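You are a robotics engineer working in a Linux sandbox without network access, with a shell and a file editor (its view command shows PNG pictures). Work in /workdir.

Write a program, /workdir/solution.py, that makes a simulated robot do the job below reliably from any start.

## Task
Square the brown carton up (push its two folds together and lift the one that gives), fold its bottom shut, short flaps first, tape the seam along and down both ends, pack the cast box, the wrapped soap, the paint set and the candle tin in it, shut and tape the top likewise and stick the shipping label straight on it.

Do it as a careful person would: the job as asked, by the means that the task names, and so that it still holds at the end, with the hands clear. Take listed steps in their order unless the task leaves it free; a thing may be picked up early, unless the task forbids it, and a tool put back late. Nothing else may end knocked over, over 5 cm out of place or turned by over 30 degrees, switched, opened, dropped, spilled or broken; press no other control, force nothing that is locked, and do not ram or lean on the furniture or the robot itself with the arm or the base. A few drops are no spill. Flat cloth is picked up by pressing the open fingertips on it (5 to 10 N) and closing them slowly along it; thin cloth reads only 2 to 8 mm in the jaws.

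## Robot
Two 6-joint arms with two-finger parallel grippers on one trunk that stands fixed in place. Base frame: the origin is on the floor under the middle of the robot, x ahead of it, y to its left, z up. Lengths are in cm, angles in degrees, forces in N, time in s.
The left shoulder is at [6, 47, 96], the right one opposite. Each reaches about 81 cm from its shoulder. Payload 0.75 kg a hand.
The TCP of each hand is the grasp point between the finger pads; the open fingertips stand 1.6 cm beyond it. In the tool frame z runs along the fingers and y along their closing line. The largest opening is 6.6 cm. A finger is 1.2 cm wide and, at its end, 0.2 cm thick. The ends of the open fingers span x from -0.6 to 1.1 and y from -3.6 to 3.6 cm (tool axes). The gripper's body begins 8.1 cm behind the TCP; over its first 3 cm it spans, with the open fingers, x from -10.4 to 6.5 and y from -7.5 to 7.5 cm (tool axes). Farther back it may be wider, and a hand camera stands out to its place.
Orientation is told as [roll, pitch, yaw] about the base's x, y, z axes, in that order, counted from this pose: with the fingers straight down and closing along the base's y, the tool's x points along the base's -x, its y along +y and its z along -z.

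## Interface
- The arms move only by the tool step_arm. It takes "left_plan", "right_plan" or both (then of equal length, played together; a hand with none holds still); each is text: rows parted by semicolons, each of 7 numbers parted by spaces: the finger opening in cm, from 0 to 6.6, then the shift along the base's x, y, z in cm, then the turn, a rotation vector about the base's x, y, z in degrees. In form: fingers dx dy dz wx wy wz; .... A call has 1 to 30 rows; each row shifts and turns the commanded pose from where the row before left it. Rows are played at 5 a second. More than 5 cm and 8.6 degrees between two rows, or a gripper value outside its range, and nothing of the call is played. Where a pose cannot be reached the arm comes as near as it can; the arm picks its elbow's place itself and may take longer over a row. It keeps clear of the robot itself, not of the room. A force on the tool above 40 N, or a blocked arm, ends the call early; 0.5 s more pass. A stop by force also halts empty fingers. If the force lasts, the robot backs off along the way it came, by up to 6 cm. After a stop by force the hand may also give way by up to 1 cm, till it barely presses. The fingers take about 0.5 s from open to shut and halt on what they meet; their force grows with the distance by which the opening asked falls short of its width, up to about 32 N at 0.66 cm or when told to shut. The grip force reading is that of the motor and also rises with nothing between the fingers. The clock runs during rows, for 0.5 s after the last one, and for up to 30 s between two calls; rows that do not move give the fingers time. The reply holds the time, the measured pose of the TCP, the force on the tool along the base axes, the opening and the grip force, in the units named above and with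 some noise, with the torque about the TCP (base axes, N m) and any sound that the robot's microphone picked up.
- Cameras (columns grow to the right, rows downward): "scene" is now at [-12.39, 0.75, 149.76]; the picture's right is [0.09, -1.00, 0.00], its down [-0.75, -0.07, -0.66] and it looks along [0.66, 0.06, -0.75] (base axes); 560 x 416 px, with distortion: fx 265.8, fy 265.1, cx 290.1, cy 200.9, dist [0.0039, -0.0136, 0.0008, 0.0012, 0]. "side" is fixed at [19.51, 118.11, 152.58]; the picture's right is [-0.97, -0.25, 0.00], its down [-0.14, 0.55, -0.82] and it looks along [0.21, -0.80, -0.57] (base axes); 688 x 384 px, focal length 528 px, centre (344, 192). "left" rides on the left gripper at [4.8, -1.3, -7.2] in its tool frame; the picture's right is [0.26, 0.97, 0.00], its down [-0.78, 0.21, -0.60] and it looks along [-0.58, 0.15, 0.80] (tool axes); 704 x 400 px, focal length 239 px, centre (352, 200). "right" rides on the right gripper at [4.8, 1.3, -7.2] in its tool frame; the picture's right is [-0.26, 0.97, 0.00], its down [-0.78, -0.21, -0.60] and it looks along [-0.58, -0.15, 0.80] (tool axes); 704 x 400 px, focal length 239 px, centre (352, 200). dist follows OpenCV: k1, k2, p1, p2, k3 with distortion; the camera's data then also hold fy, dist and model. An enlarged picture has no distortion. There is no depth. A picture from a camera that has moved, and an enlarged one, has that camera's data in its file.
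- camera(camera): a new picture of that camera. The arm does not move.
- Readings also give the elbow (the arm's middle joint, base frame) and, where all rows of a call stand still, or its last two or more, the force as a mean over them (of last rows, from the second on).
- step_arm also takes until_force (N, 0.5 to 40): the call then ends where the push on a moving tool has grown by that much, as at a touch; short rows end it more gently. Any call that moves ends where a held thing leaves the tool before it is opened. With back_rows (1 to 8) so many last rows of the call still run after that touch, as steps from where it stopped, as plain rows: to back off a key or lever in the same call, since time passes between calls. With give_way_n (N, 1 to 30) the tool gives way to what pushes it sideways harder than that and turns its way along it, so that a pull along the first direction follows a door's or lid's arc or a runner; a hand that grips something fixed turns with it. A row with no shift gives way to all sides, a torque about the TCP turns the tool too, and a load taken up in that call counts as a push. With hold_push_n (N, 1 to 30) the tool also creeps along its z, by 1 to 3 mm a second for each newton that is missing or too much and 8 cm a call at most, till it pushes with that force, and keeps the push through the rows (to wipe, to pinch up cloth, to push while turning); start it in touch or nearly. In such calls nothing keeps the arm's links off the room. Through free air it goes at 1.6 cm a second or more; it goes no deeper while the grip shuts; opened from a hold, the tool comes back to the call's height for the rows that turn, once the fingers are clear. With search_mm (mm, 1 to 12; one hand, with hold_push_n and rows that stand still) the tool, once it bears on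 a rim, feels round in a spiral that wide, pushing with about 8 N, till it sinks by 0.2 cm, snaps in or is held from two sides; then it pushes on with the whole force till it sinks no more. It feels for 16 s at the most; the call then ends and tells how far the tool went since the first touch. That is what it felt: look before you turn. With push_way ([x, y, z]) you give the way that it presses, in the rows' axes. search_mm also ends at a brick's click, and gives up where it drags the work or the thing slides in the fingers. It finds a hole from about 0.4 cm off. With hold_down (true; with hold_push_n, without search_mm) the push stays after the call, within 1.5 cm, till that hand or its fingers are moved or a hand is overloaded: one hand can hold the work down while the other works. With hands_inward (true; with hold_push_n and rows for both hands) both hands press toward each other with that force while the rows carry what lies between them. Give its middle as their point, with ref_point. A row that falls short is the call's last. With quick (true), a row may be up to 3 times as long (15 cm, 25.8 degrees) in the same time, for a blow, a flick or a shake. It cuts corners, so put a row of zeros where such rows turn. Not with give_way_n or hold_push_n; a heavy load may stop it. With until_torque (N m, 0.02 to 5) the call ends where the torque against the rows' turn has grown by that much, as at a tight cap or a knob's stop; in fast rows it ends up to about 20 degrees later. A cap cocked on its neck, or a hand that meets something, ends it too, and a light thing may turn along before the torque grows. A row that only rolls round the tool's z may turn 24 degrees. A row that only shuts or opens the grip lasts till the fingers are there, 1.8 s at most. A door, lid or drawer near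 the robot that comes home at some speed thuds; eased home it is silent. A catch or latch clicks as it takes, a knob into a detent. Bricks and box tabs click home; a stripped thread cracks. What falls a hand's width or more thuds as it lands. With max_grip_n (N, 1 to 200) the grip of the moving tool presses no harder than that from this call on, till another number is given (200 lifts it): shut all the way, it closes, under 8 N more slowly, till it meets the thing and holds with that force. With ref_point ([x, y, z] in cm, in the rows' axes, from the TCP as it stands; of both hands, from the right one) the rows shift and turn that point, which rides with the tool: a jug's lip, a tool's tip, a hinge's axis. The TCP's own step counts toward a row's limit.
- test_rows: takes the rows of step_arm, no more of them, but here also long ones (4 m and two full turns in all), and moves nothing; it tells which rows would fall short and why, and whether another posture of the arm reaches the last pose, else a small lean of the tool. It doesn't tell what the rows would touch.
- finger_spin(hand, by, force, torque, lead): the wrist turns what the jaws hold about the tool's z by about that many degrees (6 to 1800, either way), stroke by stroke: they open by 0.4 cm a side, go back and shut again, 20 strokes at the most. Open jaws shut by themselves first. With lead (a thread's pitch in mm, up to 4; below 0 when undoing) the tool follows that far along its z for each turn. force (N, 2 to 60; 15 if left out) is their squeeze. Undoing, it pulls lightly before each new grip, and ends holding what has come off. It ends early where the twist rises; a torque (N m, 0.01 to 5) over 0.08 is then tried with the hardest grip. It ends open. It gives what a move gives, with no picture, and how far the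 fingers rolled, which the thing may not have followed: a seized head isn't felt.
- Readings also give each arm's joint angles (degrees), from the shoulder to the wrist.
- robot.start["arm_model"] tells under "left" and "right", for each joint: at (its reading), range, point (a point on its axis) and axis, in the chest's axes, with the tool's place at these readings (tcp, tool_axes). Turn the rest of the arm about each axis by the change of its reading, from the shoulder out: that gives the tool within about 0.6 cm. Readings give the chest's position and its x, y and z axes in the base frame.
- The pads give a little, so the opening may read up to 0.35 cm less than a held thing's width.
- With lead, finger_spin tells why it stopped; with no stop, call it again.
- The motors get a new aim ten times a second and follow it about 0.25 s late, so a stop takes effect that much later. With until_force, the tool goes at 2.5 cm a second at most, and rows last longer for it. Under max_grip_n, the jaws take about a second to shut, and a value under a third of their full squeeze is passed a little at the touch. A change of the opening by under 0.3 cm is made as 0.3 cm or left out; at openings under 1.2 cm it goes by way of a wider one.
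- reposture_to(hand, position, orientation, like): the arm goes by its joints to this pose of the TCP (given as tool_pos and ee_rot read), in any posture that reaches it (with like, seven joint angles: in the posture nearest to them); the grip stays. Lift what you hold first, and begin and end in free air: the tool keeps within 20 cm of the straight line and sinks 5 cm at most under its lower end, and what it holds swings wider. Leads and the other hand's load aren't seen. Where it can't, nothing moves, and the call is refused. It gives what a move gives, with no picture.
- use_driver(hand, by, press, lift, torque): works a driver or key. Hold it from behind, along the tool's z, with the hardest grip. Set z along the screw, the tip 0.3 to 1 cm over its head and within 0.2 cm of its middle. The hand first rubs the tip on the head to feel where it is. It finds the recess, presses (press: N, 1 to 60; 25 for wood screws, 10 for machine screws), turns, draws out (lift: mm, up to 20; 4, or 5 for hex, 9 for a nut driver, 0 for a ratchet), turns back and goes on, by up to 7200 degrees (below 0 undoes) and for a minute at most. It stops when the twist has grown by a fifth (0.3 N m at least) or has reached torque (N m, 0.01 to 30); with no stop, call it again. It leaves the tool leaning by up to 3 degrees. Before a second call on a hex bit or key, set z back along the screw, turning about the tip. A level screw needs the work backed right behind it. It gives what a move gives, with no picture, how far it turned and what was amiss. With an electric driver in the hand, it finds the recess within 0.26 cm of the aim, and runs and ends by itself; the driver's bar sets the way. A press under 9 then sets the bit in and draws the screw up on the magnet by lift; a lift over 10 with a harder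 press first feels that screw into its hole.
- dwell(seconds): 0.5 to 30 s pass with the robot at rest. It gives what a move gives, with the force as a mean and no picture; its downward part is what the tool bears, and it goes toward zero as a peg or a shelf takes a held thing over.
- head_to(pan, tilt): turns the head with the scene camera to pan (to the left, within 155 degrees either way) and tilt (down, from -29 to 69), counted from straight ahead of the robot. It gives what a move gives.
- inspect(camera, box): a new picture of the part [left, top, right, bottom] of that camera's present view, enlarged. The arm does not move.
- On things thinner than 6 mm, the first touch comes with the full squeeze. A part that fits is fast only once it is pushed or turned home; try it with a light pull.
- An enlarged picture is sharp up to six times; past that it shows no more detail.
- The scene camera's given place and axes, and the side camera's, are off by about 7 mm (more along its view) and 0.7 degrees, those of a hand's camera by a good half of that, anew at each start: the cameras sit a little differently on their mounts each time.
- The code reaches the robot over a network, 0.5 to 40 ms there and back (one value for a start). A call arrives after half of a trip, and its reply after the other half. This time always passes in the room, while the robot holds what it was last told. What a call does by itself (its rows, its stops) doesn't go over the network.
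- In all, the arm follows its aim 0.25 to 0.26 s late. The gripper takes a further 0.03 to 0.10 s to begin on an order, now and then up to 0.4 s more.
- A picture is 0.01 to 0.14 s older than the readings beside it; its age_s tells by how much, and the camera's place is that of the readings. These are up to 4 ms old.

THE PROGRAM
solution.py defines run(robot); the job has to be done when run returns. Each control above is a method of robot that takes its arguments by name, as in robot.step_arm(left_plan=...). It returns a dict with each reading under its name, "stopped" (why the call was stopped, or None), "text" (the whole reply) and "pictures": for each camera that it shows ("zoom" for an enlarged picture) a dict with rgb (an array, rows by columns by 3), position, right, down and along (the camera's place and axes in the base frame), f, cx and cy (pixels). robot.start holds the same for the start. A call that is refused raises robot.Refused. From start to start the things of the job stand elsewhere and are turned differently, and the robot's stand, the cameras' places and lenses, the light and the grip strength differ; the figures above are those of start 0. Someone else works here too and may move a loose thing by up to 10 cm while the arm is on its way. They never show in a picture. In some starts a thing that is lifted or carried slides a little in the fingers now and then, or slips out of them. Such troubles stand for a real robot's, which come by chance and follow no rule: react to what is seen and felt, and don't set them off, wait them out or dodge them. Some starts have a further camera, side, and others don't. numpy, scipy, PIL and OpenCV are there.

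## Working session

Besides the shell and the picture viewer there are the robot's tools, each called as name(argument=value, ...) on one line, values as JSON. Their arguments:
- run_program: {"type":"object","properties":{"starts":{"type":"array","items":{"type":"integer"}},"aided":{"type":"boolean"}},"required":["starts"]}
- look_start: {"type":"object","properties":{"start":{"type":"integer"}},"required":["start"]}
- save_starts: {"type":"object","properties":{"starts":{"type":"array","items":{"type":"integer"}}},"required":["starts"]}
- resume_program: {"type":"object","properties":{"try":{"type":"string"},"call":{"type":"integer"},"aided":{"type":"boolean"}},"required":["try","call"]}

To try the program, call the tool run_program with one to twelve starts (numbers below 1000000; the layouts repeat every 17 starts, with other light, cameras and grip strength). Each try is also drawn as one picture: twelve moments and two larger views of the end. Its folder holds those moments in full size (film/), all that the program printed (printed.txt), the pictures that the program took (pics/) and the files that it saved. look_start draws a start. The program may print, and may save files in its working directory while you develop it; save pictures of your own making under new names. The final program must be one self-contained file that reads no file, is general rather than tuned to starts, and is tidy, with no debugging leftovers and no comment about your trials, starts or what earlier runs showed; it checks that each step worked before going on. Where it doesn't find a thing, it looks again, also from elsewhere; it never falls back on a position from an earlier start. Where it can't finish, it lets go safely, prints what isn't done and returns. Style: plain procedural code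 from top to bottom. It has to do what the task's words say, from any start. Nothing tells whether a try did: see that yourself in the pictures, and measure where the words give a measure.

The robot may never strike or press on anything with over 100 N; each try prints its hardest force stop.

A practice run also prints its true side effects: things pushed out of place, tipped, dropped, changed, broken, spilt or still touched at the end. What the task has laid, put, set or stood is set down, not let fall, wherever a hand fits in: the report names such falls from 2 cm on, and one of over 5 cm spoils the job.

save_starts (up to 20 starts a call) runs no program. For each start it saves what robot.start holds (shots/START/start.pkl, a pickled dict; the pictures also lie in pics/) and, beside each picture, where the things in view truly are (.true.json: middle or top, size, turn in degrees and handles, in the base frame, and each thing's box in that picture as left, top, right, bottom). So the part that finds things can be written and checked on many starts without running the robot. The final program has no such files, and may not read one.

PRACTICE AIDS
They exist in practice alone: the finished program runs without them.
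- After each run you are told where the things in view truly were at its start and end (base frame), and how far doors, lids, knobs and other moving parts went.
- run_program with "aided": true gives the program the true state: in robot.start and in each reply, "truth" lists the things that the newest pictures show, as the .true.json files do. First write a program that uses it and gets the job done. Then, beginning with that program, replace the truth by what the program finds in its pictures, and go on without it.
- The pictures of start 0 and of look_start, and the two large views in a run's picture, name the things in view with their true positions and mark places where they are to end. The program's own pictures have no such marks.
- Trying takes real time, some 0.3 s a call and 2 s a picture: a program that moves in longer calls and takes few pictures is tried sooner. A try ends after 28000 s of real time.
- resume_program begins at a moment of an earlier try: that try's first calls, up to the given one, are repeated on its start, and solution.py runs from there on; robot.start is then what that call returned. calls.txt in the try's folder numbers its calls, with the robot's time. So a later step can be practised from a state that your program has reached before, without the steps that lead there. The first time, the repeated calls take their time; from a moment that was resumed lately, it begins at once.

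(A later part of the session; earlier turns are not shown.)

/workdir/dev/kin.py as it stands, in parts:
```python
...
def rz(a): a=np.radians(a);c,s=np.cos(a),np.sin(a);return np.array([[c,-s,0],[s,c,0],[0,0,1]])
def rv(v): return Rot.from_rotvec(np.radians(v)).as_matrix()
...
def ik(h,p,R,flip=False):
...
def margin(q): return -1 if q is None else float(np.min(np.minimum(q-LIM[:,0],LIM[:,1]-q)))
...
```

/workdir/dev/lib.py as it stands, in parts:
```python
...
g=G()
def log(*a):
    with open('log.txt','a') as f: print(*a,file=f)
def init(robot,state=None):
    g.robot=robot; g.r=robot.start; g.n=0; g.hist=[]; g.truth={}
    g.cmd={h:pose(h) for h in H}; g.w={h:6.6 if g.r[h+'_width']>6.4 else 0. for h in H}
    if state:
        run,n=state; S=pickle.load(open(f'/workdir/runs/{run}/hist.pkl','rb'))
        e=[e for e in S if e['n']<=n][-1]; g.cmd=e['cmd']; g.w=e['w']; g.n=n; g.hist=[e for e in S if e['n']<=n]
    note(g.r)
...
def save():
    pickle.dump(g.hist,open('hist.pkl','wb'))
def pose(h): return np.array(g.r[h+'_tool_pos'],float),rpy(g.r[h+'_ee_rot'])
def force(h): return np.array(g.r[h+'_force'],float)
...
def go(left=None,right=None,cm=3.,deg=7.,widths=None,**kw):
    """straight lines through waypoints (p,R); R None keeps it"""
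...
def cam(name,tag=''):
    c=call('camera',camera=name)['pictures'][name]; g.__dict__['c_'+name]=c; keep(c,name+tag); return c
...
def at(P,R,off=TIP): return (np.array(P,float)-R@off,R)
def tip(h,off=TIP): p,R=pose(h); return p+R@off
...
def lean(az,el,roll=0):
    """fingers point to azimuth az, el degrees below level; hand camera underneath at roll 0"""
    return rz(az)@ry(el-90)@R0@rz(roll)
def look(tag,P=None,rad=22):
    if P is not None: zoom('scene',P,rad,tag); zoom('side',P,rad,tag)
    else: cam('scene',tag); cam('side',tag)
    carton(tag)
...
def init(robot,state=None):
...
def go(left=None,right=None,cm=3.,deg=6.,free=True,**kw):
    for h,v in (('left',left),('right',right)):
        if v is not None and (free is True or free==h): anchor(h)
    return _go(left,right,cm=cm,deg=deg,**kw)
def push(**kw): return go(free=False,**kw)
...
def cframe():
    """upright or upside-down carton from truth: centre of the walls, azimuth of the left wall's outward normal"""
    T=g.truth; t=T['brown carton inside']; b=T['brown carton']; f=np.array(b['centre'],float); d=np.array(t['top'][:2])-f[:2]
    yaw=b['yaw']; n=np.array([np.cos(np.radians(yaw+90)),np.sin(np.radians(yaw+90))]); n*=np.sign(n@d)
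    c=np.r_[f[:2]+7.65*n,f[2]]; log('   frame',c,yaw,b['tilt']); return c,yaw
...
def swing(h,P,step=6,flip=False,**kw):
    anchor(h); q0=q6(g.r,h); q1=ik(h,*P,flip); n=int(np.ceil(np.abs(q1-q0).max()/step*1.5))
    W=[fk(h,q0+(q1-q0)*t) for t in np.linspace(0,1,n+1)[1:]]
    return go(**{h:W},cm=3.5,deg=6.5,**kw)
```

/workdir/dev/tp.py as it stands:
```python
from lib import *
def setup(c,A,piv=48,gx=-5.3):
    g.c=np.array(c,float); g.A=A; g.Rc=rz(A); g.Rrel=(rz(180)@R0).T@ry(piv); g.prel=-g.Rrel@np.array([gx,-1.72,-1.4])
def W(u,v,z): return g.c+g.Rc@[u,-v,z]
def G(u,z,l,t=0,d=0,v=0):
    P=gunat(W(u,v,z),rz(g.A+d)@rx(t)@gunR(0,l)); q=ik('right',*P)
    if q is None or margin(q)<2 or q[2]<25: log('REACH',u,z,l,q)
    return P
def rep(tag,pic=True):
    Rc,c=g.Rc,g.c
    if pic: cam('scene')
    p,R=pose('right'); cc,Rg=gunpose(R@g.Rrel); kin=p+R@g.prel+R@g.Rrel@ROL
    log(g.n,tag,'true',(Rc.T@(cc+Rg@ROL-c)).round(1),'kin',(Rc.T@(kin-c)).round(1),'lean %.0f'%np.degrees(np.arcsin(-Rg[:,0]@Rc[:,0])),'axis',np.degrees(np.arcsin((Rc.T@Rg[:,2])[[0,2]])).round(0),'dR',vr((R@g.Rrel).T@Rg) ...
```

View /workdir/v/layouts.png

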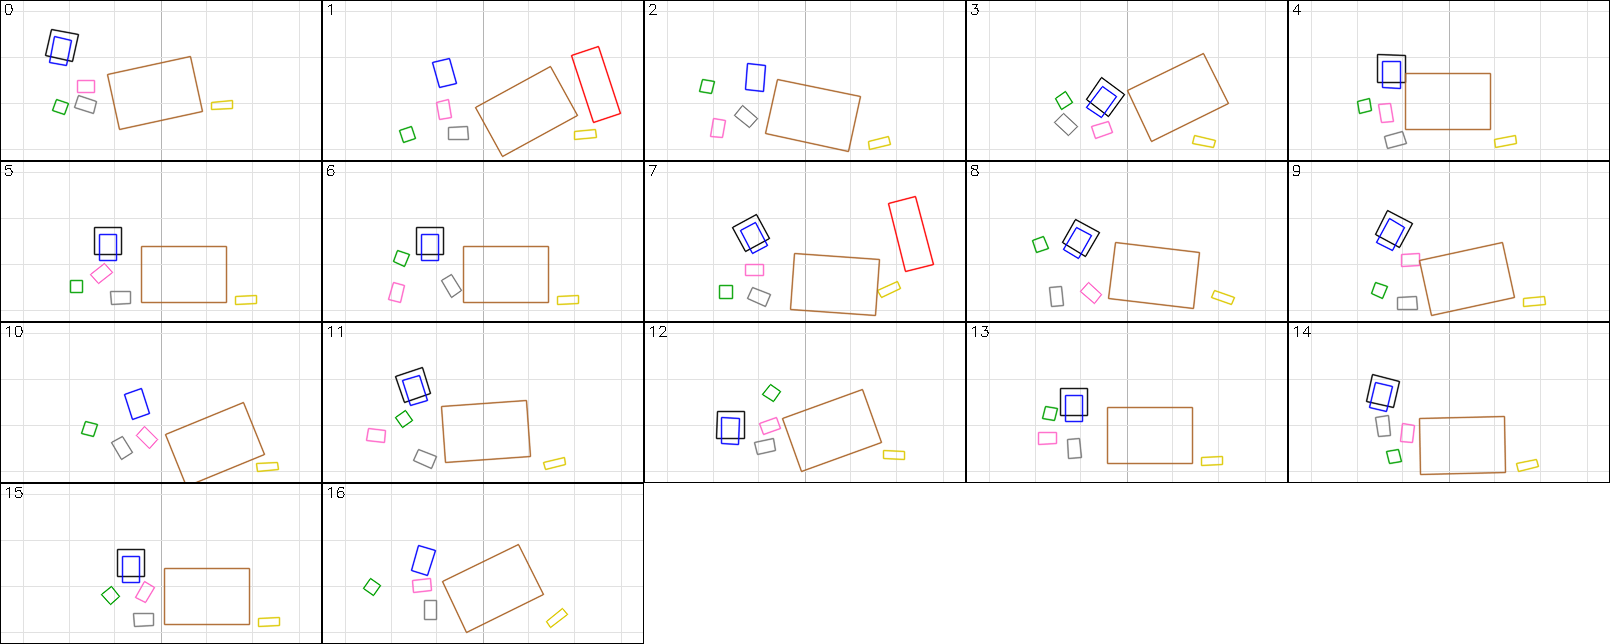

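View /workdir/start0/pics/000_scene.png

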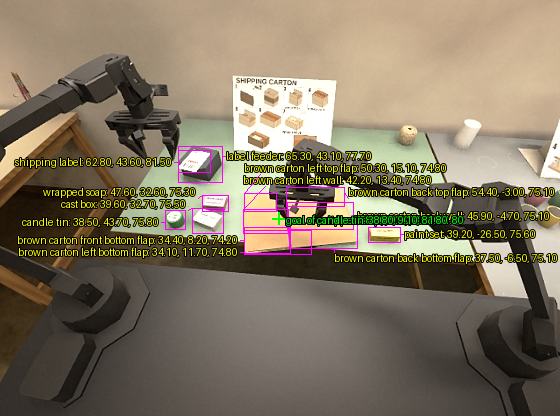

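```bash
cd /workdir; ls runs/048_start11/my runs/045_start11/my; ./show 2 800 Z; cat runs/012_start11/solution.py; cat runs/021_start11/solution.py; cat runs/034_start11/solution.py runs/039_start11/solution.py runs/042_start11/solution.py runs/045_start11/solution.py
```

```text
runs/045_start11/my:
208_scenesw.pkl
208_scenesw.png
210_scene16.pkl
210_scene16.png
212_scenedn.pkl
212_scenedn.png
214_scenedn.pkl
214_scenedn.png
216_scenedn.pkl
216_scenedn.png
218_scenedn.pkl
218_scenedn.png
220_scenedn.pkl
220_scenedn.png
223_scene.pkl
223_scene.png
226_scene.pkl
226_scene.png
231_sceneZa.pkl
231_sceneZa.png
232_side.pkl
232_side.png
233_sideZa.pkl
233_sideZa.png
238_scene.pkl
238_scene.png
240_scene.pkl
240_scene.png
242_scene.pkl
242_scene.png
244_sceneZf.pkl
244_sceneZf.png
245_sideZf.pkl
245_sideZf.png
247_scene.pkl
247_scene.png
249_scene.pkl
249_scene.png
251_sceneZf.pkl
251_sceneZf.png
252_sideZf.pkl
252_sideZf.png
257_sceneZe.pkl
257_sceneZe.png
258_sideZe.pkl
258_sideZe.png

runs/048_start11/my:
236_scene.pkl
236_scene.png
243_scene.pkl
243_scene.png
245_scene.pkl
245_scene.png
247_scene.pkl
247_scene.png
248_sceneZu.pkl
248_sceneZu.png
249_side.pkl
249_side.png
250_sideZu.pkl
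250_sideZu.png
254_scene.pkl
254_scene.png
runs/048_start11
   frame [40.28 -9.81 86.4 ] -15.0 90
243 vee [ 9.1 -4.9 86.1] [-9.4  6.2 86.2] F [ 21. -17.   6.] [-19.   4.   1.] [38.9, -17.8, 86.4] -13.0 90
245 up [ 9.  -5.1 86.6] [-9.4  6.  87.8] F [10. -7. -5.] [-9.  6. -4.] [39.1, -17.7, 87.8] -13.0 93
247 up [ 8.9 -5.1 88.6] [-9.5  5.9 89.8] F [10. -8. -5.] [-9.  8. -2.] [39.1, -17.7, 89.8] -13.0 93
250 u        fbf=91 kbf=91 lbf=105 rbf=104 ltf=-0 rtf=0 kw=90 lw=90 rw=90 | body ([39.1, -17.7, 89.8], -13.0, 93)
254 out [ 10.5  -7.4 100.2] [-11.5   7.6  99.2] F [ 0. -0. -4.] [ 1.  0. -3.] [38.5, -17.2, 86.4] -14.0 90
254 372.8 s camera
12:18
import sys; sys.path.insert(0,'/workdir/dev')
from lib import *
def run(robot):
    init(robot)
    try: main()
    finally: save()
def main():
    c,a,Rc=frame0(); W=lambda x,y,z: c+Rc@[x,y,z]
    RL=lean(a-90,39); RR=lean(a+90,47); X=0.6
    go(left=at(W(X,13,12),RL),right=at(W(X,-28,12),RR))
    go(left=at(W(X,13,2),RL),right=at(W(X,-28,2),RR)); st('a')
    C=W(0,-3,6)
    for h in H:
        touch(h,[0,0,-4],14); st('dn',[h])
    cam('scene')
    zl=tip('left')[2]-74; zr=tip('right')[2]-74
    go(left=at(W(X,10.4,zl-0.4),RL),right=at(W(X,-25.1,zr-0.3),RR),cm=0.3); st('in'); carton()
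    def arc(t,r): return at(W(X,-11.3-r*np.cos(np.radians(t)),zr-0.3+r*np.sin(np.radians(t))),RR)
    t0=0
    for T in (20,70,85,90,95,100,105,115):
        go(right=[arc(t,13.7) for t in range(t0+5,T+1,5)],cm=0.7); st('arc%d'%T,H if T>85 else ['right']); carton(); t0=T
        if T in (90,115): look('',C); cam('scene')
import sys; sys.path.insert(0,'/workdir/dev')
from lib import *
def run(robot):
    init(robot,('020_start11',65))
    try: main()
    finally: save()
def main():
    c=np.array([38.4,-8.3,0]); A=160; Rc=rz(A); W=lambda u,v,z:c+Rc@[u,v,z]
    RL=rv(Rc[:,1]*12)@lean(A+90,76); RR=rv(Rc[:,1]*-4)@lean(A-90,76)
    def hands(t,r,dz=0):
        u=11.1-r*np.sin(np.radians(t)); z=90.9+r*np.cos(np.radians(t))+dz
        return dict(left=at(W(u,1.5,z),RL),right=at(W(-u,-1.5,z),RR))
    go(**hands(-30,6,6),widths=dict(left=0,right=0)); go(**hands(-30,6),cm=1); st('pre',full=True); cam('scene'); carton()
    t0=-30
    for T in (0,30,60,90,110,130,140):
        P=[hands(t,5.5 if t<60 else 5.5-(t-60)/80) for t in range(t0+10,T+1,10)]; t0=T
        push(**{h:[p[h] for p in P] for h in H},cm=0.7); st('t%d'%T); carton()
        if T in (60,130): look('f',W(0,0,92),16); cam('scene')
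    go(**hands(90,4.5,11),cm=1); st('up'); look('e',W(0,0,92),16); cframe()
import sys; sys.path.insert(0,'/workdir/dev')
from lib import *
def run(robot):
    init(robot,('025_start11',139))
    try: main()
    finally: save()
def main():
    go(right=([40,-40,95],R0)); cam('scene'); thing('red tape gun')
    t=g.truth['red tape gun']; O=np.array(t['centre']); O[2]=74; Rg=rz(t['yaw']); R=Rg@rz(186)@R0
    P=O+Rg@[-5.0,-1.72,0]+[0.7,0,0]; log(ik('right',P+[0,0,12],R))
    go(right=[(P+[0,0,16],rz(t['yaw']-90)@R0),(P+[0,0,14],R)]); cam('right','Z'); go(right=(P+[0,0,2.0],R),cm=1); st('dn',['right'],1)
    zoom('side',P+[3,0,8],16,'a')
    grip('right',0,2,max_grip_n=200); by('right',[0,0,24],cm=1.5); g.Rrel=R.T@Rg@ry(40); gun('held'); log(vr(R.T@Rg@g.Rrel.T))
    zoom('side',P+[3,0,22],20,'b'); zoom('scene',P+[3,0,22],20,'b'); cam('right','Z')
import sys; sys.path.insert(0,'/workdir/dev')
from lib import *
def run(robot):
    init(robot,('034_start11',152))
    try: main()
    finally: save()
def main():
    c=np.array([37.7,-8.7,0]); A=158; Rc=rz(A); W=lambda u,v,z:c+Rc@[u,-v,z]   # v to the left
    g.Rrel=(rz(180)@R0).T@ry(48); g.prel=-g.Rrel@np.array([-5.3,-1.72,-1.4])
    def G(u,z,l,t=0,d=0,v=0):
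        P=gunat(W(u,v,z),rz(A+d)@rx(t)@gunR(0,l)); q=ik('right',*P)
        if q is None or margin(q)<2 or q[2]<25: log('REACH',u,z,l,q)
        return P
    def rep(tag,pic=True):
        if pic: cam('scene')
        p,R=pose('right'); cc,Rg=gunpose(R@g.Rrel); kin=p+R@g.prel+R@g.Rrel@ROL
        log(g.n,tag,'true',(Rc.T@(cc+Rg@ROL-c)).round(1),'kin',(Rc.T@(kin-c)).round(1),'lean %.0f'%np.degrees(np.arcsin(-Rg[:,0]@Rc[:,0])),'axis',np.degrees(np.arcsin((Rc.T@Rg[:,2])[[0,2]])).round(0),'dR',vr((R@g.Rrel).T@Rg).round(0),'T',(Rc.T@g.r['right_torque']).round(2),'w',g.r['right_width'])
    go(right=([38,-42,104],pose('right')[1])); swing('right',([38,-42,106],lean(20,80))); swing('right',G(-16,93,0)); rep('up')
    go(right=G(-14.5,86.5,-10),cm=1.5); rep('pre')
    push(right=G(-8.5,86.5,-10),cm=0.6); rep('in')
    push(right=G(-8.5,90,-10),cm=0.5); rep('rise')
    push(right=[G(-10,91.5,-10,-3),G(-11,92.6,-8,-8),G(-10,92.5,0,-12)],cm=0.5); rep('cor')
    push(right=[G(-8,91.6,5,-12)],cm=0.5); rep('top')
    push(right=[G(-4,91.6,10,-12)],cm=0.5); rep('top')
    by('left',[0,0,4],cm=1); go(left=at(W(4,14,98),lean(A+110,42)),widths=dict(left=6.6))
    push(right=[G(8.5,91.6,32,-12)],cm=0.8,deg=3); rep('roll')
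    go(left=at(W(-3,5.3,94),lean(A+90,45)),cm=1.5); push(left=at(W(-3,5.3,90),lean(A+90,45)),cm=0.7)
    push(right=[G(11,92,45,-10,5),G(12.5,92,55,-6,10)],cm=0.5,deg=3); rep('corner')
    push(right=[G(13,90,62,-2,15)],cm=0.5,deg=3); rep('corner')
    push(right=[G(10.5,90,65,0,15)],cm=0.4,deg=3); rep('in')
    for z in (88.5,87):
        push(right=[G(10.5,z,65,0,15)],cm=0.4,deg=3); rep('dn')
    push(right=[G(14,87,62,0,15),G(15,91,50,0,10)],cm=0.7,deg=3); rep('cut')
    push(right=[G(15,96,40)],cm=0.7,deg=3); rep('cut')
    go(right=[G(12,99,20),G(-3,99,0,0,0,-14)]); look('c',W(5,0,89),14)
import sys; sys.path.insert(0,'/workdir/dev')
from tp import *
def run(robot):
    init(robot,('039_start11',177))
    try: main()
    finally: save()
def main():
    setup([37.7,-8.7,0],158); cam('right','Z')
    push(right=[G(13.5,92,75,5,10,2)],cm=0.5,deg=3); rep('corner'); cam('right','Z')
    for u in (11,9.5,8):
        push(right=[G(u,92,75,5,10,2.5)],cm=0.4,deg=3); rep('in')
    cam('right','Z')
    for z in (91,90,89):
        push(right=[G(8,z,75,5,10,2.7)],cm=0.4,deg=3); rep('dn')
    push(right=[G(14,89,72,0,10,2),G(15,92,50,0,10)],cm=0.7,deg=3); rep('cut')
    push(right=[G(15,97,40)],cm=0.7,deg=3); rep('cut'); cam('right','Z')
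    go(right=[G(12,99,20),G(-3,99,0,0,0,-14)]); look('c',W(5,0,89),14)
import sys; sys.path.insert(0,'/workdir/dev')
from tp import *
def run(robot):
    init(robot,('042_start11',203))
    try: main()
    finally: save()
def main():
    e=[e for e in g.hist if e['n']==144][-1]; P,R=[e for e in g.hist if e['n']==147][-1]['cmd']['right']
    by('left',[0,0,6],cm=1.5)
    swing('right',([38,-42,106],lean(20,80))); swing('right',([38,-42,104],R)); gun('sw')
    go(right=(P+[0,0,16],R)); gun('16')
    for z in (12,8,4,1,0.2):
        push(right=(P+[0,0,z],R),cm=1); gun('dn')
    grip('right',6.6,2); by('right',[0,0,12],cm=1.5); cam('scene'); thing('red tape gun')
    go(right=[(P+[0,0,16],rz(-90)@R0),([35,-40,100],R0)][:0]+[(P+[0,0,18],R)]); swing('right',([35,-40,100],lean(60,60,180)))
    cam('scene'); c,yaw=cframe(); A=yaw+180; c=c[:2]; c1=np.array([37,-8]); A1=160
    def hand(h,phi,d=7.65,up=0,beta=40):
        t=phi/180; a=A+(A1-A)*t; n=rz(a-90)@[1,0,0]; s=1 if h=='left' else -1
        R=rv(-n*phi)@lean(a+90*s,beta*np.cos(np.radians(phi)),180)
        P=np.r_[c+(c1-c)*t,85.6-5.4*t+up+11*np.sin(np.radians(phi))**0.6]+s*n*d
        return at(P,R)
    both=lambda *a,**k:{h:hand(h,*a,**k) for h in H}
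    swing('left',hand('left',0,13,16)); swing('right',hand('right',0,13,16))
    go(**both(0,11)); look('a',np.r_[c,86]); go(**both(0,8.5),cm=1); st('8.5')
    for d in (7.7,7.2,6.7):
        push(**both(0,d),cm=0.4); st('in'); 
    cam('scene'); carton()
    p0=0
    for p1 in (5,45,90,135,175,180):
        S=[both(p,6.7) for p in np.linspace(p0,p1,9)[1:]]; p0=p1
        push(**{h:[s[h] for s in S] for h in H},cm=1.5,deg=5); st('p%d'%p1); look('f',np.r_[c,88]) if p1 in (90,180) else (cam('scene'),carton())
    push(**both(180,6.7,-0.6),cm=0.3); st('dn'); push(**both(180,10,-0.4),cm=0.6); go(**both(180,13,14)); look('e',np.r_[c,84]); cframe()
```

View /workdir/v/a.png

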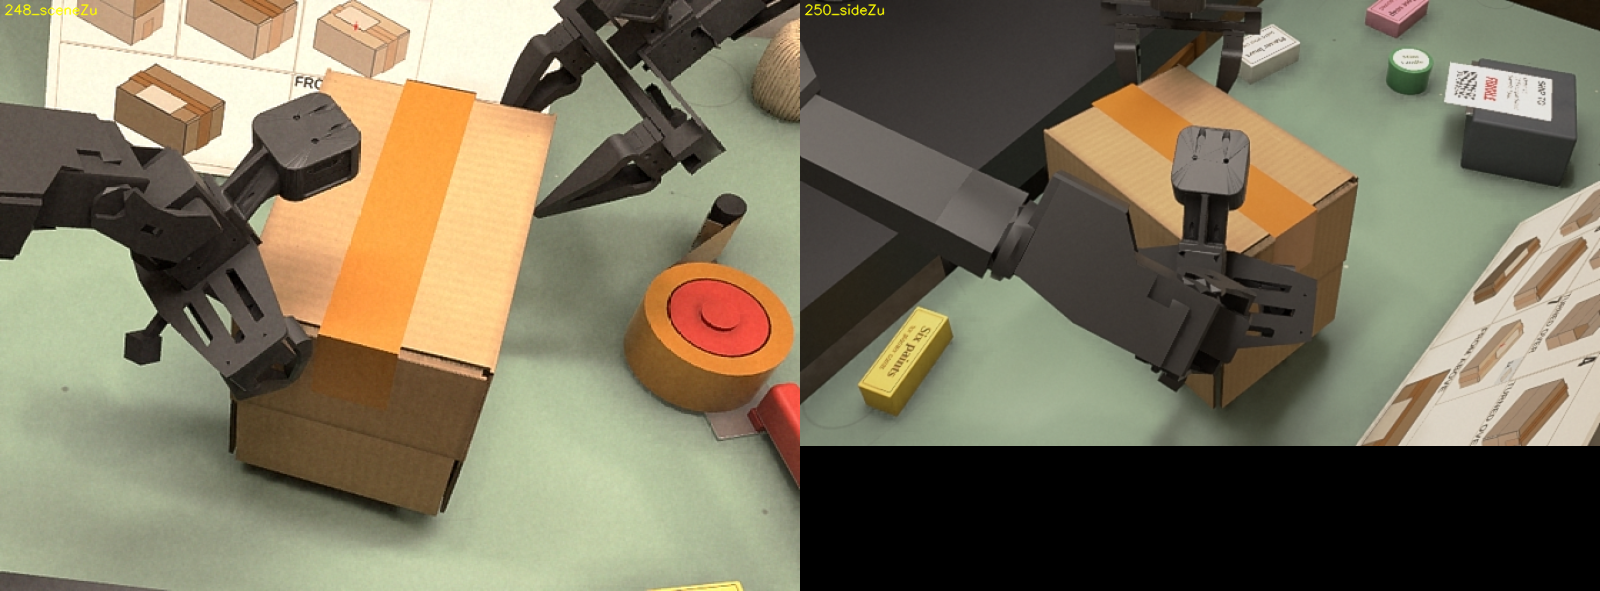

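```bash
cd /workdir; cat > dev/flipik.py <<'E'
import sys; sys.path.insert(0,'/workdir/dev')
from lib import *
import itertools
DG=34.6
def vee(s,d,el,roll):
    # in carton frame (u, left, up), origin at grip height; s=+1 left hand (near-left corner)
    k=3.3+d
    P=np.array([s*(11.3-k*.707),-s*(7.85-k*.707),0]); return P,lean(45+90*s,el,roll)
def path(c0,A0,c1,D1,Dm,sg,roll,b0,b1,zm,cm):
    out=[]
    ax=rz(-DG)@[1,0,0]
    # phase 1: lift and yaw; phase 2: roll; phase 3: lower and yaw
    for t in np.linspace(0,1,6): out.append((c0+(cm-c0)*t,86+(zm-86)*t,A0+(Dm+DG-A0)*t,0))
    for t in np.linspace(0,1,19)[1:]: out.append((cm,zm,Dm+DG,180*t))
    for t in np.linspace(0,1,6)[1:]: out.append((cm+(c1-cm)*t,zm+(79.6-zm)*t,Dm+DG+(D1-Dm)*t,180))
    Q={}
    for h,s in (('left',1),('right',-1)):
        q=[]
        for c,z,A,ph in out:
            M=rz(A)@rv(ax*ph*sg); k=np.cos(np.radians(ph)); el=(b0[h] if k>0 else b1[h])*k
            P,R=vee(s,1.2,el,roll[h]); p,R=at(np.r_[c,z]+M@P,M@R); q.append(ik(h,p,R))
        Q[h]=q
    return Q
def score(q):
    if any(v is None for v in q): return -99
    q=np.array(q); return min(min(margin(v) for v in q),q[:,4].min()-10,q[:,2].min()-25,45-np.abs(np.diff(q,axis=0)).max())
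if __name__=='__main__':
  for sg in (1,-1):
    for roll in (0,180):
      for Dm in (80,90,100,110):
        Q=path(np.array([38,-9.]),160,np.array([38,-4.]),Dm,Dm,sg,dict(left=roll,right=roll),dict(left=55,right=45),dict(left=32,right=32),95,np.array([38,-3.]))
        print(sg,roll,Dm,[round(score(Q[h])) for h in H])
  for sg,roll in((1,0),(-1,180)):
    Q=path(np.array([38,-9.]),160,np.array([38,-4.]),90,90,sg,dict(left=roll,right=roll),dict(left=55,right=45),dict(left=32,right=32),95,np.array([38,-3.]))
    for a,b in list(zip(*Q.values()))[::2]: print(a.round(0),b.round(0))
    print()
E
python3 dev/flipik.py
```

```text
1 0 80 [11, 18]
1 0 90 [11, 27]
1 0 100 [4, 29]
1 0 110 [-306, 23]
1 180 80 [-296, -293]
1 180 90 [-297, -298]
1 180 100 [-291, -300]
1 180 110 [-306, -302]
-1 0 80 [-294, -236]
-1 0 90 [-268, -285]
-1 0 100 [-205, -288]
-1 0 110 [-298, -297]
-1 180 80 [4, -27]
-1 180 90 [-1, 2]
-1 180 100 [-45, 15]
-1 180 110 [-297, 20]
[61. 25. 98.  6. 21. -9.] [  21.   35.   87.   48.   71. -116.]
[ 52.  20. 100.  29.  32. -48.] [  24.   23.   99.   54.   59. -107.]
[ 44.  19.  94.  35.  49. -69.] [ 29.  12. 109.  55.  46. -93.]
[ 38.  24.  83.  41.  67. -74.] [ 31.  11. 107.  53.  49. -76.]
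[ 33.  32.  77.  55.  81. -71.] [ 26.  18. 101.  59.  64. -69.]
[ 29.  38.  82.  74.  87. -68.] [ 23.  23. 102.  71.  71. -64.]
[ 27.  39.  96.  96.  88. -67.] [ 21.  24. 110.  86.  73. -60.]
[ 31.  34. 114. 122.  83. -63.] [ 23.  21. 121. 102.  68. -52.]
[ 36.  28. 123. 138.  74. -49.] [ 25.  17. 126. 108.  60. -35.]
[ 40.  19. 127. 146.  55. -31.] [ 28.  11. 127. 104.  50. -10.]
[ 41.  13. 124. 134.  35.  -0.] [ 28.   9. 122.  87.  46.  25.]
[ 39.  12. 117.  97.  30.  52.] [ 27.  12. 114.  72.  55.  55.]
[ 38.  17. 114.  92.  35.  63.] [ 25.  19. 111.  72.  59.  59.]
[ 38.  26. 115. 106.  36.  45.] [ 25.  27. 113.  78.  57.  47.]
[ 39.  36. 113. 117.  39.  32.] [ 24.  36. 113.  83.  56.  37.]

[ 61.  25. 100.   6.  20. 171.] [21. 35. 87. 48. 71. 64.]
[ 52.  20. 101.  30.  31. 131.] [ 23.  23. 100.  54.  59.  72.]
[ 44.  18.  95.  36.  48. 110.] [ 29.  12. 109.  56.  46.  86.]
[ 43.  15.  97.  33.  46. 100.] [ 35.   4. 118.  62.  29.  83.]
[ 45.   9. 111.  45.  23.  77.] [ 38.   3. 130. 120.  23.  12.]
[ 44.  10. 122. 117.  22.  -9.] [ 35.  10. 137. 146.  50. -32.]
[ 38.  17. 123. 125.  46. -40.] [ 29.  23. 133. 135.  77. -51.]
[ 31.  25. 114. 107.  62. -50.] [ 23.  32. 120. 115.  89. -64.]
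[ 30.  26. 108.  96.  65. -61.] [ 20.  34. 109.  99.  91. -75.]
[ 30.  25. 103.  85.  62. -69.] [ 20.  31. 102.  85.  88. -84.]
[ 32.  21. 103.  77.  54. -78.] [ 22.  26. 101.  74.  80. -94.]
[ 36.  16. 108.  77.  42. -93.] [  25.   19.  105.   69.   68. -106.]
[  38.   17.  113.   90.   34. -116.] [  26.   18.  111.   72.   59. -120.]
[  38.   26.  114.  105.   35. -133.] [  25.   26.  113.   78.   57. -132.]
[  39.   36.  113.  116.   38. -147.] [  25.   36.  113.   83.   56. -142.]
```

```bash
cd /workdir; cat dev/layouts.py | head -40; python3 - <<'E'
import sys; sys.path.insert(0,'dev')
import json,glob,numpy as np
for s in range(17):
    T={}
    for f in glob.glob(f'shots/{s}/pics/*.true.json'):
        d=json.load(open(f)); d=d if isinstance(d,list) else d.get('things',d)
        for t in d: T[t['name']]=t
    o=[]
    for n,k in (('brown carton','C'),('cast box','cast'),('wrapped soap','soap'),('candle tin','tin'),('paint set','pnt'),('label feeder','fd'),('shipping label','lb'),('red tape gun','gun')):
        t=T.get(n)
        if t: c=t.get('centre',t.get('top')); o.append(f"{k}({c[0]:.0f},{c[1]:.0f},{t['yaw']:.0f})")
    print(s,' '.join(o), 'side' if glob.glob(f'shots/{s}/pics/*side.png') else '')
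print(T.keys())
E
```

```text
import json,glob,numpy as np,cv2
def things(s):
    T={}
    for f in glob.glob(f'/workdir/shots/{s}/pics/*.true.json'):
        t=json.load(open(f))
        for x in (t if isinstance(t,list) else t.get('things',t)): T[x['name']]=x
    return T
if __name__=='__main__':
    S=2.3; ims=[]
    for s in range(17):
        T=things(s); im=np.full((int(70*S),int(140*S),3),255,np.uint8)
        px=lambda p:(int((70-p[1])*S),int((85-p[0])*S))
        def rect(c,sz,yaw,col):
            a=np.radians(yaw); u=np.array([np.cos(a),np.sin(a)]); v=np.array([-u[1],u[0]])
            cv2.polylines(im,[np.array([px(np.array(c[:2])+i*u*sz[0]/2+j*v*sz[1]/2) for i,j in((1,1),(1,-1),(-1,-1),(-1,1))])],True,col,1,cv2.LINE_AA)
        for y in range(-60,61,20): cv2.line(im,px((15,y)),px((85,y)),(225,225,225) if y else (180,180,180))
        for x in range(20,81,20): cv2.line(im,px((x,70)),px((x,-70)),(225,225,225))
        for n,col in (('cast box',(120,120,120)),('wrapped soap',(200,100,255)),('paint set',(0,200,220)),('candle tin',(0,160,0)),('label feeder',(0,0,0)),('shipping label',(255,0,0)),('red tape gun',(0,0,255))):
            if n in T: rect(T[n]['centre'],T[n]['size'],T[n]['yaw'],col)
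        t=T['brown carton inside']; a=np.radians(t['yaw']+90); u=np.array([np.cos(a),np.sin(a)]); v=np.array([-u[1],u[0]])
        c=np.array(t['top'][:2])+4.2*u; rect(c-7.5*v,(37,24.4),t['yaw'],(40,100,170))
        cv2.putText(im,str(s),(3,14),0,0.5,(0,0,0)); cv2.rectangle(im,(0,0),(im.shape[1]-1,im.shape[0]-1),(0,0,0)); ims.append(im)
    ims+= [ims[0]*0+255]*3
    cv2.imwrite('/workdir/v/a.png',np.vstack([np.hstack(ims[i:i+5]) for i in range(0,20,5)]))
0 C(43,10,-78) cast(40,33,-108) soap(48,33,-90) tin(38,44,-109) pnt(39,-26,-86) fd(65,43,-102) lb(63,44,-102) side
1 C(33,-12,-61) cast(27,11,-88) soap(37,17,11) tin(26,33,105) pnt(26,-44,-85) lb(53,17,-76) gun(48,-49,18) side
2 C(36,4,-102) cast(34,26,50) soap(29,38,-9) tin(47,43,169) pnt(23,-32,-76) lb(51,22,-95) side
3 C(40,-15,-64) cast(31,26,46) soap(29,11,-73) tin(41,28,-148) pnt(23,-33,-103) fd(43,10,-126) lb(41,11,-126) side
4 C(41,8,-90) cast(24,23,106) soap(36,27,7) tin(39,37,101) pnt(24,-25,-79) fd(55,25,-91) lb(52,25,-91) side
5 cast(26,18,-88) soap(36,26,129) tin(30,37,179) pnt(24,-37,-88) fd(50,23,-90) lb(48,23,-90) side
6 C(36,-2,-90) cast(31,14,31) soap(28,38,164) tin(43,36,-21) pnt(24,-37,-88) fd(50,23,-90) lb(48,23,-90) side
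7 C(32,-6,-94) cast(26,20,-113) soap(38,22,90) tin(28,34,0) pnt(29,-37,-65) fd(54,24,-62) lb(51,22,-62) gun(53,-46,14) side
8 C(36,-4,-97) cast(26,31,5) soap(28,16,50) tin(49,38,21) pnt(26,-42,-109) fd(52,20,-120) lb(49,21,-120) side
9 C(32,-0,-78) cast(23,18,-88) soap(42,17,92) tin(29,30,69) pnt(24,-37,-84) fd(55,24,-118) lb(53,25,-118) side
10 C(29,-16,-68) cast(30,17,-149) soap(35,6,45) tin(38,31,73) pnt(22,-46,-85) lb(49,10,-72) side
11 C(37,6,-86) cast(26,25,-113) soap(36,46,-97) tin(43,34,36) pnt(24,-31,-77) fd(58,30,-72) lb(55,30,-72) side
12 C(35,-5,-70) cast(31,17,102) soap(40,15,-71) tin(54,14,-126) pnt(27,-39,-92) fd(40,32,-91) lb(38,32,-91) side
13 C(36,-2,-90) cast(30,23,5) soap(34,35,-89) tin(45,34,-12) pnt(24,-37,-88) fd(50,23,-90) lb(48,23,-90) side
14 C(31,1,-89) cast(40,28,8) soap(37,18,-6) tin(26,24,-77) pnt(23,-34,-77) fd(55,29,-103) lb(52,29,-103) side
15 C(36,-12,-90) cast(26,8,-88) soap(38,7,151) tin(36,22,41) pnt(24,-47,-88) fd(50,13,-90) lb(48,13,-90) side
16 C(36,2,-64) cast(30,23,0) soap(40,26,-84) tin(40,48,-37) pnt(26,-32,-53) lb(51,26,-107) side
dict_keys(['brown carton', 'cast box', 'brown carton inside', 'wrapped soap', 'paint set', 'candle tin', 'shipping label', 'brown carton left bottom flap', 'brown carton front bottom flap', 'brown carton left wall', 'brown carton back bottom flap', 'brown carton back wall', 'brown carton right bottom flap', 'brown carton left top flap', 'brown carton front top flap', 'brown carton back top flap'])
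```

```bash
cd /workdir; cat > /tmp/f.py <<'E'
import sys; sys.path.insert(0,'/workdir/dev')
from flipik import *
for y0 in (-8,-16):
  for cm in ([38,-8.],[36,-12],[42,-8],[42,-12],[40,-16]):
    for Dm in (80,90,100):
      o=[]
      for zm in (94,98):
        Q=path(np.array([38,y0]),160,np.array([38,y0]),Dm,Dm,-1,dict(left=180,right=180),dict(left=55,right=45),dict(left=40,right=40),zm,np.array(cm))
        o.append([ (round(score(Q[h][:6])),round(score(Q[h][5:]))) for h in H])
      print(y0,cm,Dm,o)
E
python3 /tmp/f.py
```

```text
-8 [38, -8.0] 80 [[(6, 11), (21, -5)], [(6, 11), (26, -19)]]
-8 [38, -8.0] 90 [[(6, -12), (33, 11)], [(6, -14), (34, 11)]]
-8 [38, -8.0] 100 [[(6, -303), (34, 19)], [(6, -297), (34, 20)]]
-8 [36, -12] 80 [[(6, 4), (25, 0)], [(6, 6), (30, -5)]]
-8 [36, -12] 90 [[(6, -37), (34, 14)], [(6, -31), (34, 15)]]
-8 [36, -12] 100 [[(6, -299), (34, 21)], [(6, -295), (34, 20)]]
-8 [42, -8] 80 [[(6, 14), (25, -2)], [(6, 15), (29, -6)]]
-8 [42, -8] 90 [[(6, -5), (34, 13)], [(6, -3), (34, 14)]]
-8 [42, -8] 100 [[(6, -83), (34, 20)], [(6, -76), (34, 20)]]
-8 [42, -12] 80 [[(6, 11), (29, 6)], [(6, 10), (33, 5)]]
-8 [42, -12] 90 [[(6, -13), (34, 17)], [(6, -5), (34, 18)]]
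-8 [42, -12] 100 [[(6, -133), (34, 18)], [(6, -74), (34, 17)]]
-8 [40, -16] 80 [[(6, 7), (32, 11)], [(-99, -99), (34, 12)]]
-8 [40, -16] 90 [[(6, -27), (34, 19)], [(6, -8), (34, 20)]]
-8 [40, -16] 100 [[(6, -273), (34, 16)], [(6, -277), (34, 14)]]
-16 [38, -8.0] 80 [[(-290, 11), (21, -5)], [(-290, 11), (26, -19)]]
-16 [38, -8.0] 90 [[(-295, -12), (33, 11)], [(-295, -14), (33, 11)]]
-16 [38, -8.0] 100 [[(-300, -303), (38, 19)], [(-300, -297), (37, 20)]]
-16 [36, -12] 80 [[(-291, 4), (25, 0)], [(-292, 6), (28, -5)]]
-16 [36, -12] 90 [[(-296, -37), (35, 14)], [(-297, -31), (34, 15)]]
-16 [36, -12] 100 [[(-302, -299), (38, 21)], [(-302, -295), (38, 20)]]
-16 [42, -8] 80 [[(-288, 14), (25, -2)], [(-289, 15), (29, -6)]]
-16 [42, -8] 90 [[(-293, -5), (36, 13)], [(-294, -3), (34, 14)]]
-16 [42, -8] 100 [[(-298, -83), (38, 20)], [(-299, -76), (37, 20)]]
-16 [42, -12] 80 [[(-290, 11), (29, 6)], [(-290, 10), (31, 5)]]
-16 [42, -12] 90 [[(-295, -13), (38, 17)], [(-295, -5), (36, 18)]]
-16 [42, -12] 100 [[(-300, -133), (38, 18)], [(-300, -74), (38, 17)]]
-16 [40, -16] 80 [[(-292, 7), (32, 11)], [(-99, -99), (33, 12)]]
-16 [40, -16] 90 [[(-296, -27), (38, 19)], [(-297, -8), (37, 20)]]
-16 [40, -16] 100 [[(-301, -273), (38, 16)], [(-302, -277), (38, 14)]]
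```

```bash
cd /workdir; cat > solution.py <<'E'
import sys; sys.path.insert(0,'/workdir/dev')
from tp import *
def run(robot):
    init(robot,('045_start11',234))
    try: main()
    finally: save()
DG=34.6
def main():
    go(left=(pose('left')[0]+[0,3,14],None),right=(pose('right')[0]+[0,-3,14],None))
    g.w=dict(left=6.6,right=6.6)
    cam('scene'); c0,yaw=cframe(); c0=c0[:2]; A0=yaw+180
    ax=rz(-DG)@[1,0,0]; Z=84.3
    def both(c,z,A,ph,d):
        o={}
        for h,s in (('left',1),('right',-1)):
            M=rz(A)@rv(ax*ph); k=np.cos(np.radians(ph)); el=k*((55 if s>0 else 45) if k>0 else 48); e=3.3+d
            o[h]=at(np.r_[c,z]+M@[s*(11.3-e*.707),-s*(7.85-e*.707),0],M@lean(45+90*s,el,0))
        return o
    def s2(tag):
        cam('scene'); b=g.truth['brown carton']; n=tip('left')-tip('right'); L=np.linalg.norm(n); n/=L
        log(g.n,tag,'L %.1f'%L,'F',*['%.0f'%(force(h)@n) for h in H],b['centre'],b['yaw'],b['tilt'])
    def seq(S,**k): push(**{h:[s[h] for s in S] for h in H},**k)
    for h in H: swing(h,both(c0,100,A0,0,-3)[h])
    go(**both(c0,Z,A0,0,-2),cm=2); D=1.5
    push(**both(c0,Z,A0,0,D),cm=0.5); s2('in')
    cm=np.array([38,-8.]); Am=90+DG
    seq([both(c0,88,A0,0,D)]+[both(c0+(cm-c0)*t,88+7*t,A0+(Am-A0)*t,0,D) for t in np.linspace(0,1,6)[1:]],cm=1.5,deg=5); s2('up')
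    for p in (45,90,135,180):
        seq([both(cm,95,Am,ph,D) for ph in np.linspace(p-45,p,7)[1:]],cm=1.5,deg=5); s2('p%d'%p)
        if p in (90,180): look('f',np.r_[cm,92],24)
    seq([both(cm,86,Am+25,180,D),both(cm,74+91.4-Z+0.5,Am+25,180,D)],cm=1,deg=4); s2('dn'); look('d',np.r_[cm,84],20)
    seq([both(cm,74+91.4-Z-0.3,Am+25,180,D)],cm=0.4); s2('dn')
    seq([both(cm,74+91.4-Z,Am+25,180,-2)],cm=0.6); go(**both(cm,98,Am+25,180,-5)); s2('out'); look('e',np.r_[cm,84],20); cframe()
E
python3 dev/dry.py
```

```text
BAD 0 left [34.5  1.7 86.4] [ 58.  24. 107. 177.  -8.   4.]
dry ok
```

resume_program(try="045_start11", call=234, aided=true)

```text
start 11: the program ran to its end; ended at 386 s after 34 calls; force stops 0; side effects: none; picture: runs/049_start11/film.png
truly, at the start (base frame, cm): brown carton middle [36.7, 6.3, 74.2], turned -86.0 degrees; cast box middle [25.5, 25.1, 75.5], turned -113.0 degrees; brown carton inside top [32.5, 6.0, 81.8], turned -86.0 degrees; wrapped soap middle [35.7, 46.4, 75.3], turned -97.0 degrees; paint set middle [23.5, -31.2, 75.6], turned -77.0 degrees; candle tin middle [42.9, 34.3, 75.8], turned 36.0 degrees; shipping label middle [55.2, 29.6, 81.5], turned -72.0 degrees; brown carton back bottom flap middle [29.2, -9.3, 75.1], turned to 0.0 degrees (shut 90.0, open 0.0); brown carton front bottom flap middle [28.1, 5.6, 74.2], turned to 0.0 degrees (shut 90.0, open 0.0); brown carton left bottom flap middle [28.2, 9.2, 74.8], turned to 0.0 degrees (shut 90.0, open 0.0); brown carton back wall middle [37.8, -8.6, 75.1], turned to 178.0 degrees (shut 90.0, open 0.0); brown carton left wall middle [36.4, 9.8, 74.8], turned to 2.0 degrees (shut 90.0, open 0.0); brown carton right bottom flap middle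 [29.9, -12.8, 74.4], turned to -0.0 degrees (shut 90.0, open 0.0); brown carton right wall middle [38.1, -12.2, 74.4], turned to 2.0 degrees (shut 90.0, open 0.0); label feeder middle [57.6, 30.4, 77.7], turned -72.0 degrees; brown carton left top flap middle [44.6, 10.5, 74.8], turned to 0.0 degrees (shut 90.0, open 0.0)
truly, at the end (base frame, cm): brown carton middle [44.4, -11.7, 79.0], turned -119.0 degrees; cast box middle [25.5, 27.2, 75.5], turned -107.0 degrees; wrapped soap middle [35.7, 46.4, 75.3], turned -97.0 degrees; paint set middle [23.5, -31.2, 75.6], turned -77.0 degrees; candle tin middle [42.9, 34.3, 75.8], turned 36.0 degrees; shipping label middle [55.2, 29.6, 81.5], turned -72.0 degrees; brown carton front top flap middle [44.3, -11.7, 87.6], turned to 0.7 degrees (shut 90.0, open 0.0); brown carton back top flap middle [30.8, -4.4, 87.6], turned to -0.3 degrees (shut 90.0, open 0.0); brown carton left top flap middle [43.0, 1.7, 87.2], turned to 0.7 degrees (shut 90.0, open 0.0); brown carton right top flap middle [32.2, -17.9, 87.2], turned to -0.2 degrees (shut 90.0, open 0.0); brown carton back wall middle [30.8, -4.4, 79.0], turned to 90.4 degrees (shut 90.0, open 0.0); brown carton left wall middle [43.0, 1.7, 79.0], turned to 89.6 degrees (shut 90.0, open 0.0); brown carton right wall middle [32.2, -17.9, 79.0], turned to 89.6 degrees (shut 90.0, open 0.0); red tape gun middle [43.9, -38.1, 76.9], turned 17.0 degrees; brown carton left bottom flap middle [41.2, -1.5, 75.5], turned to 103.6 degrees (shut 90.0, open 0.0); brown carton right bottom flap middle [34.0, -14.6, 75.3], turned to 101.8 degrees (shut 90.0, open 0.0)
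truly, parts that move: brown carton back bottom flap turns from 90 (shut) to 0 (open) degrees: 0 at the start, 0 to 91.2 on the way, 91.2 at the end; brown carton front bottom flap turns from 90 (shut) to 0 (open) degrees: 0 at the start, 0 to 91.2 on the way, 91.2 at the end; brown carton left bottom flap turns from 90 (shut) to 0 (open) degrees: 0 at the start, 0 to 104.8 on the way, 103.6 at the end; brown carton back wall turns from 90 (shut) to 0 (open) degrees: 178 at the start, 90.2 to 178 on the way, 90.4 at the end; brown carton left wall turns from 90 (shut) to 0 (open) degrees: 2 at the start, 2 to 89.8 on the way, 89.6 at the end; brown carton right bottom flap turns from 90 (shut) to 0 (open) degrees: -0 at the start, -0 to 105 on the way, 101.8 at the end; brown carton right wall turns from 90 (shut) to 0 (open) degrees: 2 at the start, 2 to 89.8 on the way, 89.6 at the end; brown carton left top flap turns from 90 (shut) to 0 (open) degrees: 0 at the start, 0 to 0.7 on the way, 0.7 at the end
```

```bash
cd /workdir; ./show 4 480 Z
```

```text
runs/049_start11
   frame [40.28 -9.81 86.4 ] -15.0 90
242 in L 21.5 F 27 -21 [39.2, -18.1, 86.4] -12.0 90
244 up L 21.4 F 23 -14 [33.5, -13.2, 97.2] -51.0 91
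246 p45 L 21.0 F 15 -16 [36.6, -13.2, 100.7] -62.0 121
248 p90 L 19.6 F 7 -10 [41.4, -12.9, 100.9] -96.0 141
251 f        fbf=91 lbf=104 rbf=104 ftf=1 ktf=-1 ltf=-0 rtf=0 kw=90 lw=90 rw=90 | body ([41.4, -12.9, 100.9], -96.0, 141)
253 p135 L 20.0 F 12 -11 [45.0, -12.9, 97.3] -124.0 124
   ! 254  ["left hand out of reach, approached as far as the arm can: row 5 (row 5: the arm can't take that pose from this posture; short by 0.2 cm and 4.0 degrees)"]
255 p180 L 20.6 F 14 -17 [45.7, -12.8, 96.0] -129.0 114
257 f        lbf=104 rbf=103 ftf=1 ktf=-1 ltf=-0 rtf=0 kw=90 lw=90 rw=90 | body ([45.7, -12.8, 96.0], -129.0, 114)
   ! 258  ["left hand out of reach, approached as far as the arm can: row 1 (row 1: the arm can't take that pose from this posture; short by 0.5 cm and 1.0 degrees)"]
259 dn L 20.6 F 13 -16 [46.1, -12.7, 95.3] -128.0 112
261 d        lbf=104 rbf=103 ftf=1 ktf=-1 ltf=-0 rtf=0 kw=90 lw=90 rw=90 | body ([46.1, -12.7, 95.3], -128.0, 112)
263 dn L 20.5 F 15 -17 [46.3, -12.6, 95.0] -127.0 111
   ! 264  ['heard: thud']
266 out L 30.7 F -1 2 [44.4, -11.7, 79.0] -119.0 90
268 e        lbf=104 rbf=102 ftf=1 ktf=-0 ltf=1 rtf=-0 kw=90 lw=90 rw=90 | body ([44.4, -11.7, 79.0], -119.0, 90)
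   frame [37.71 -7.99 79.  ] -119.0 90
268 386.3 s inspect
12:24
```

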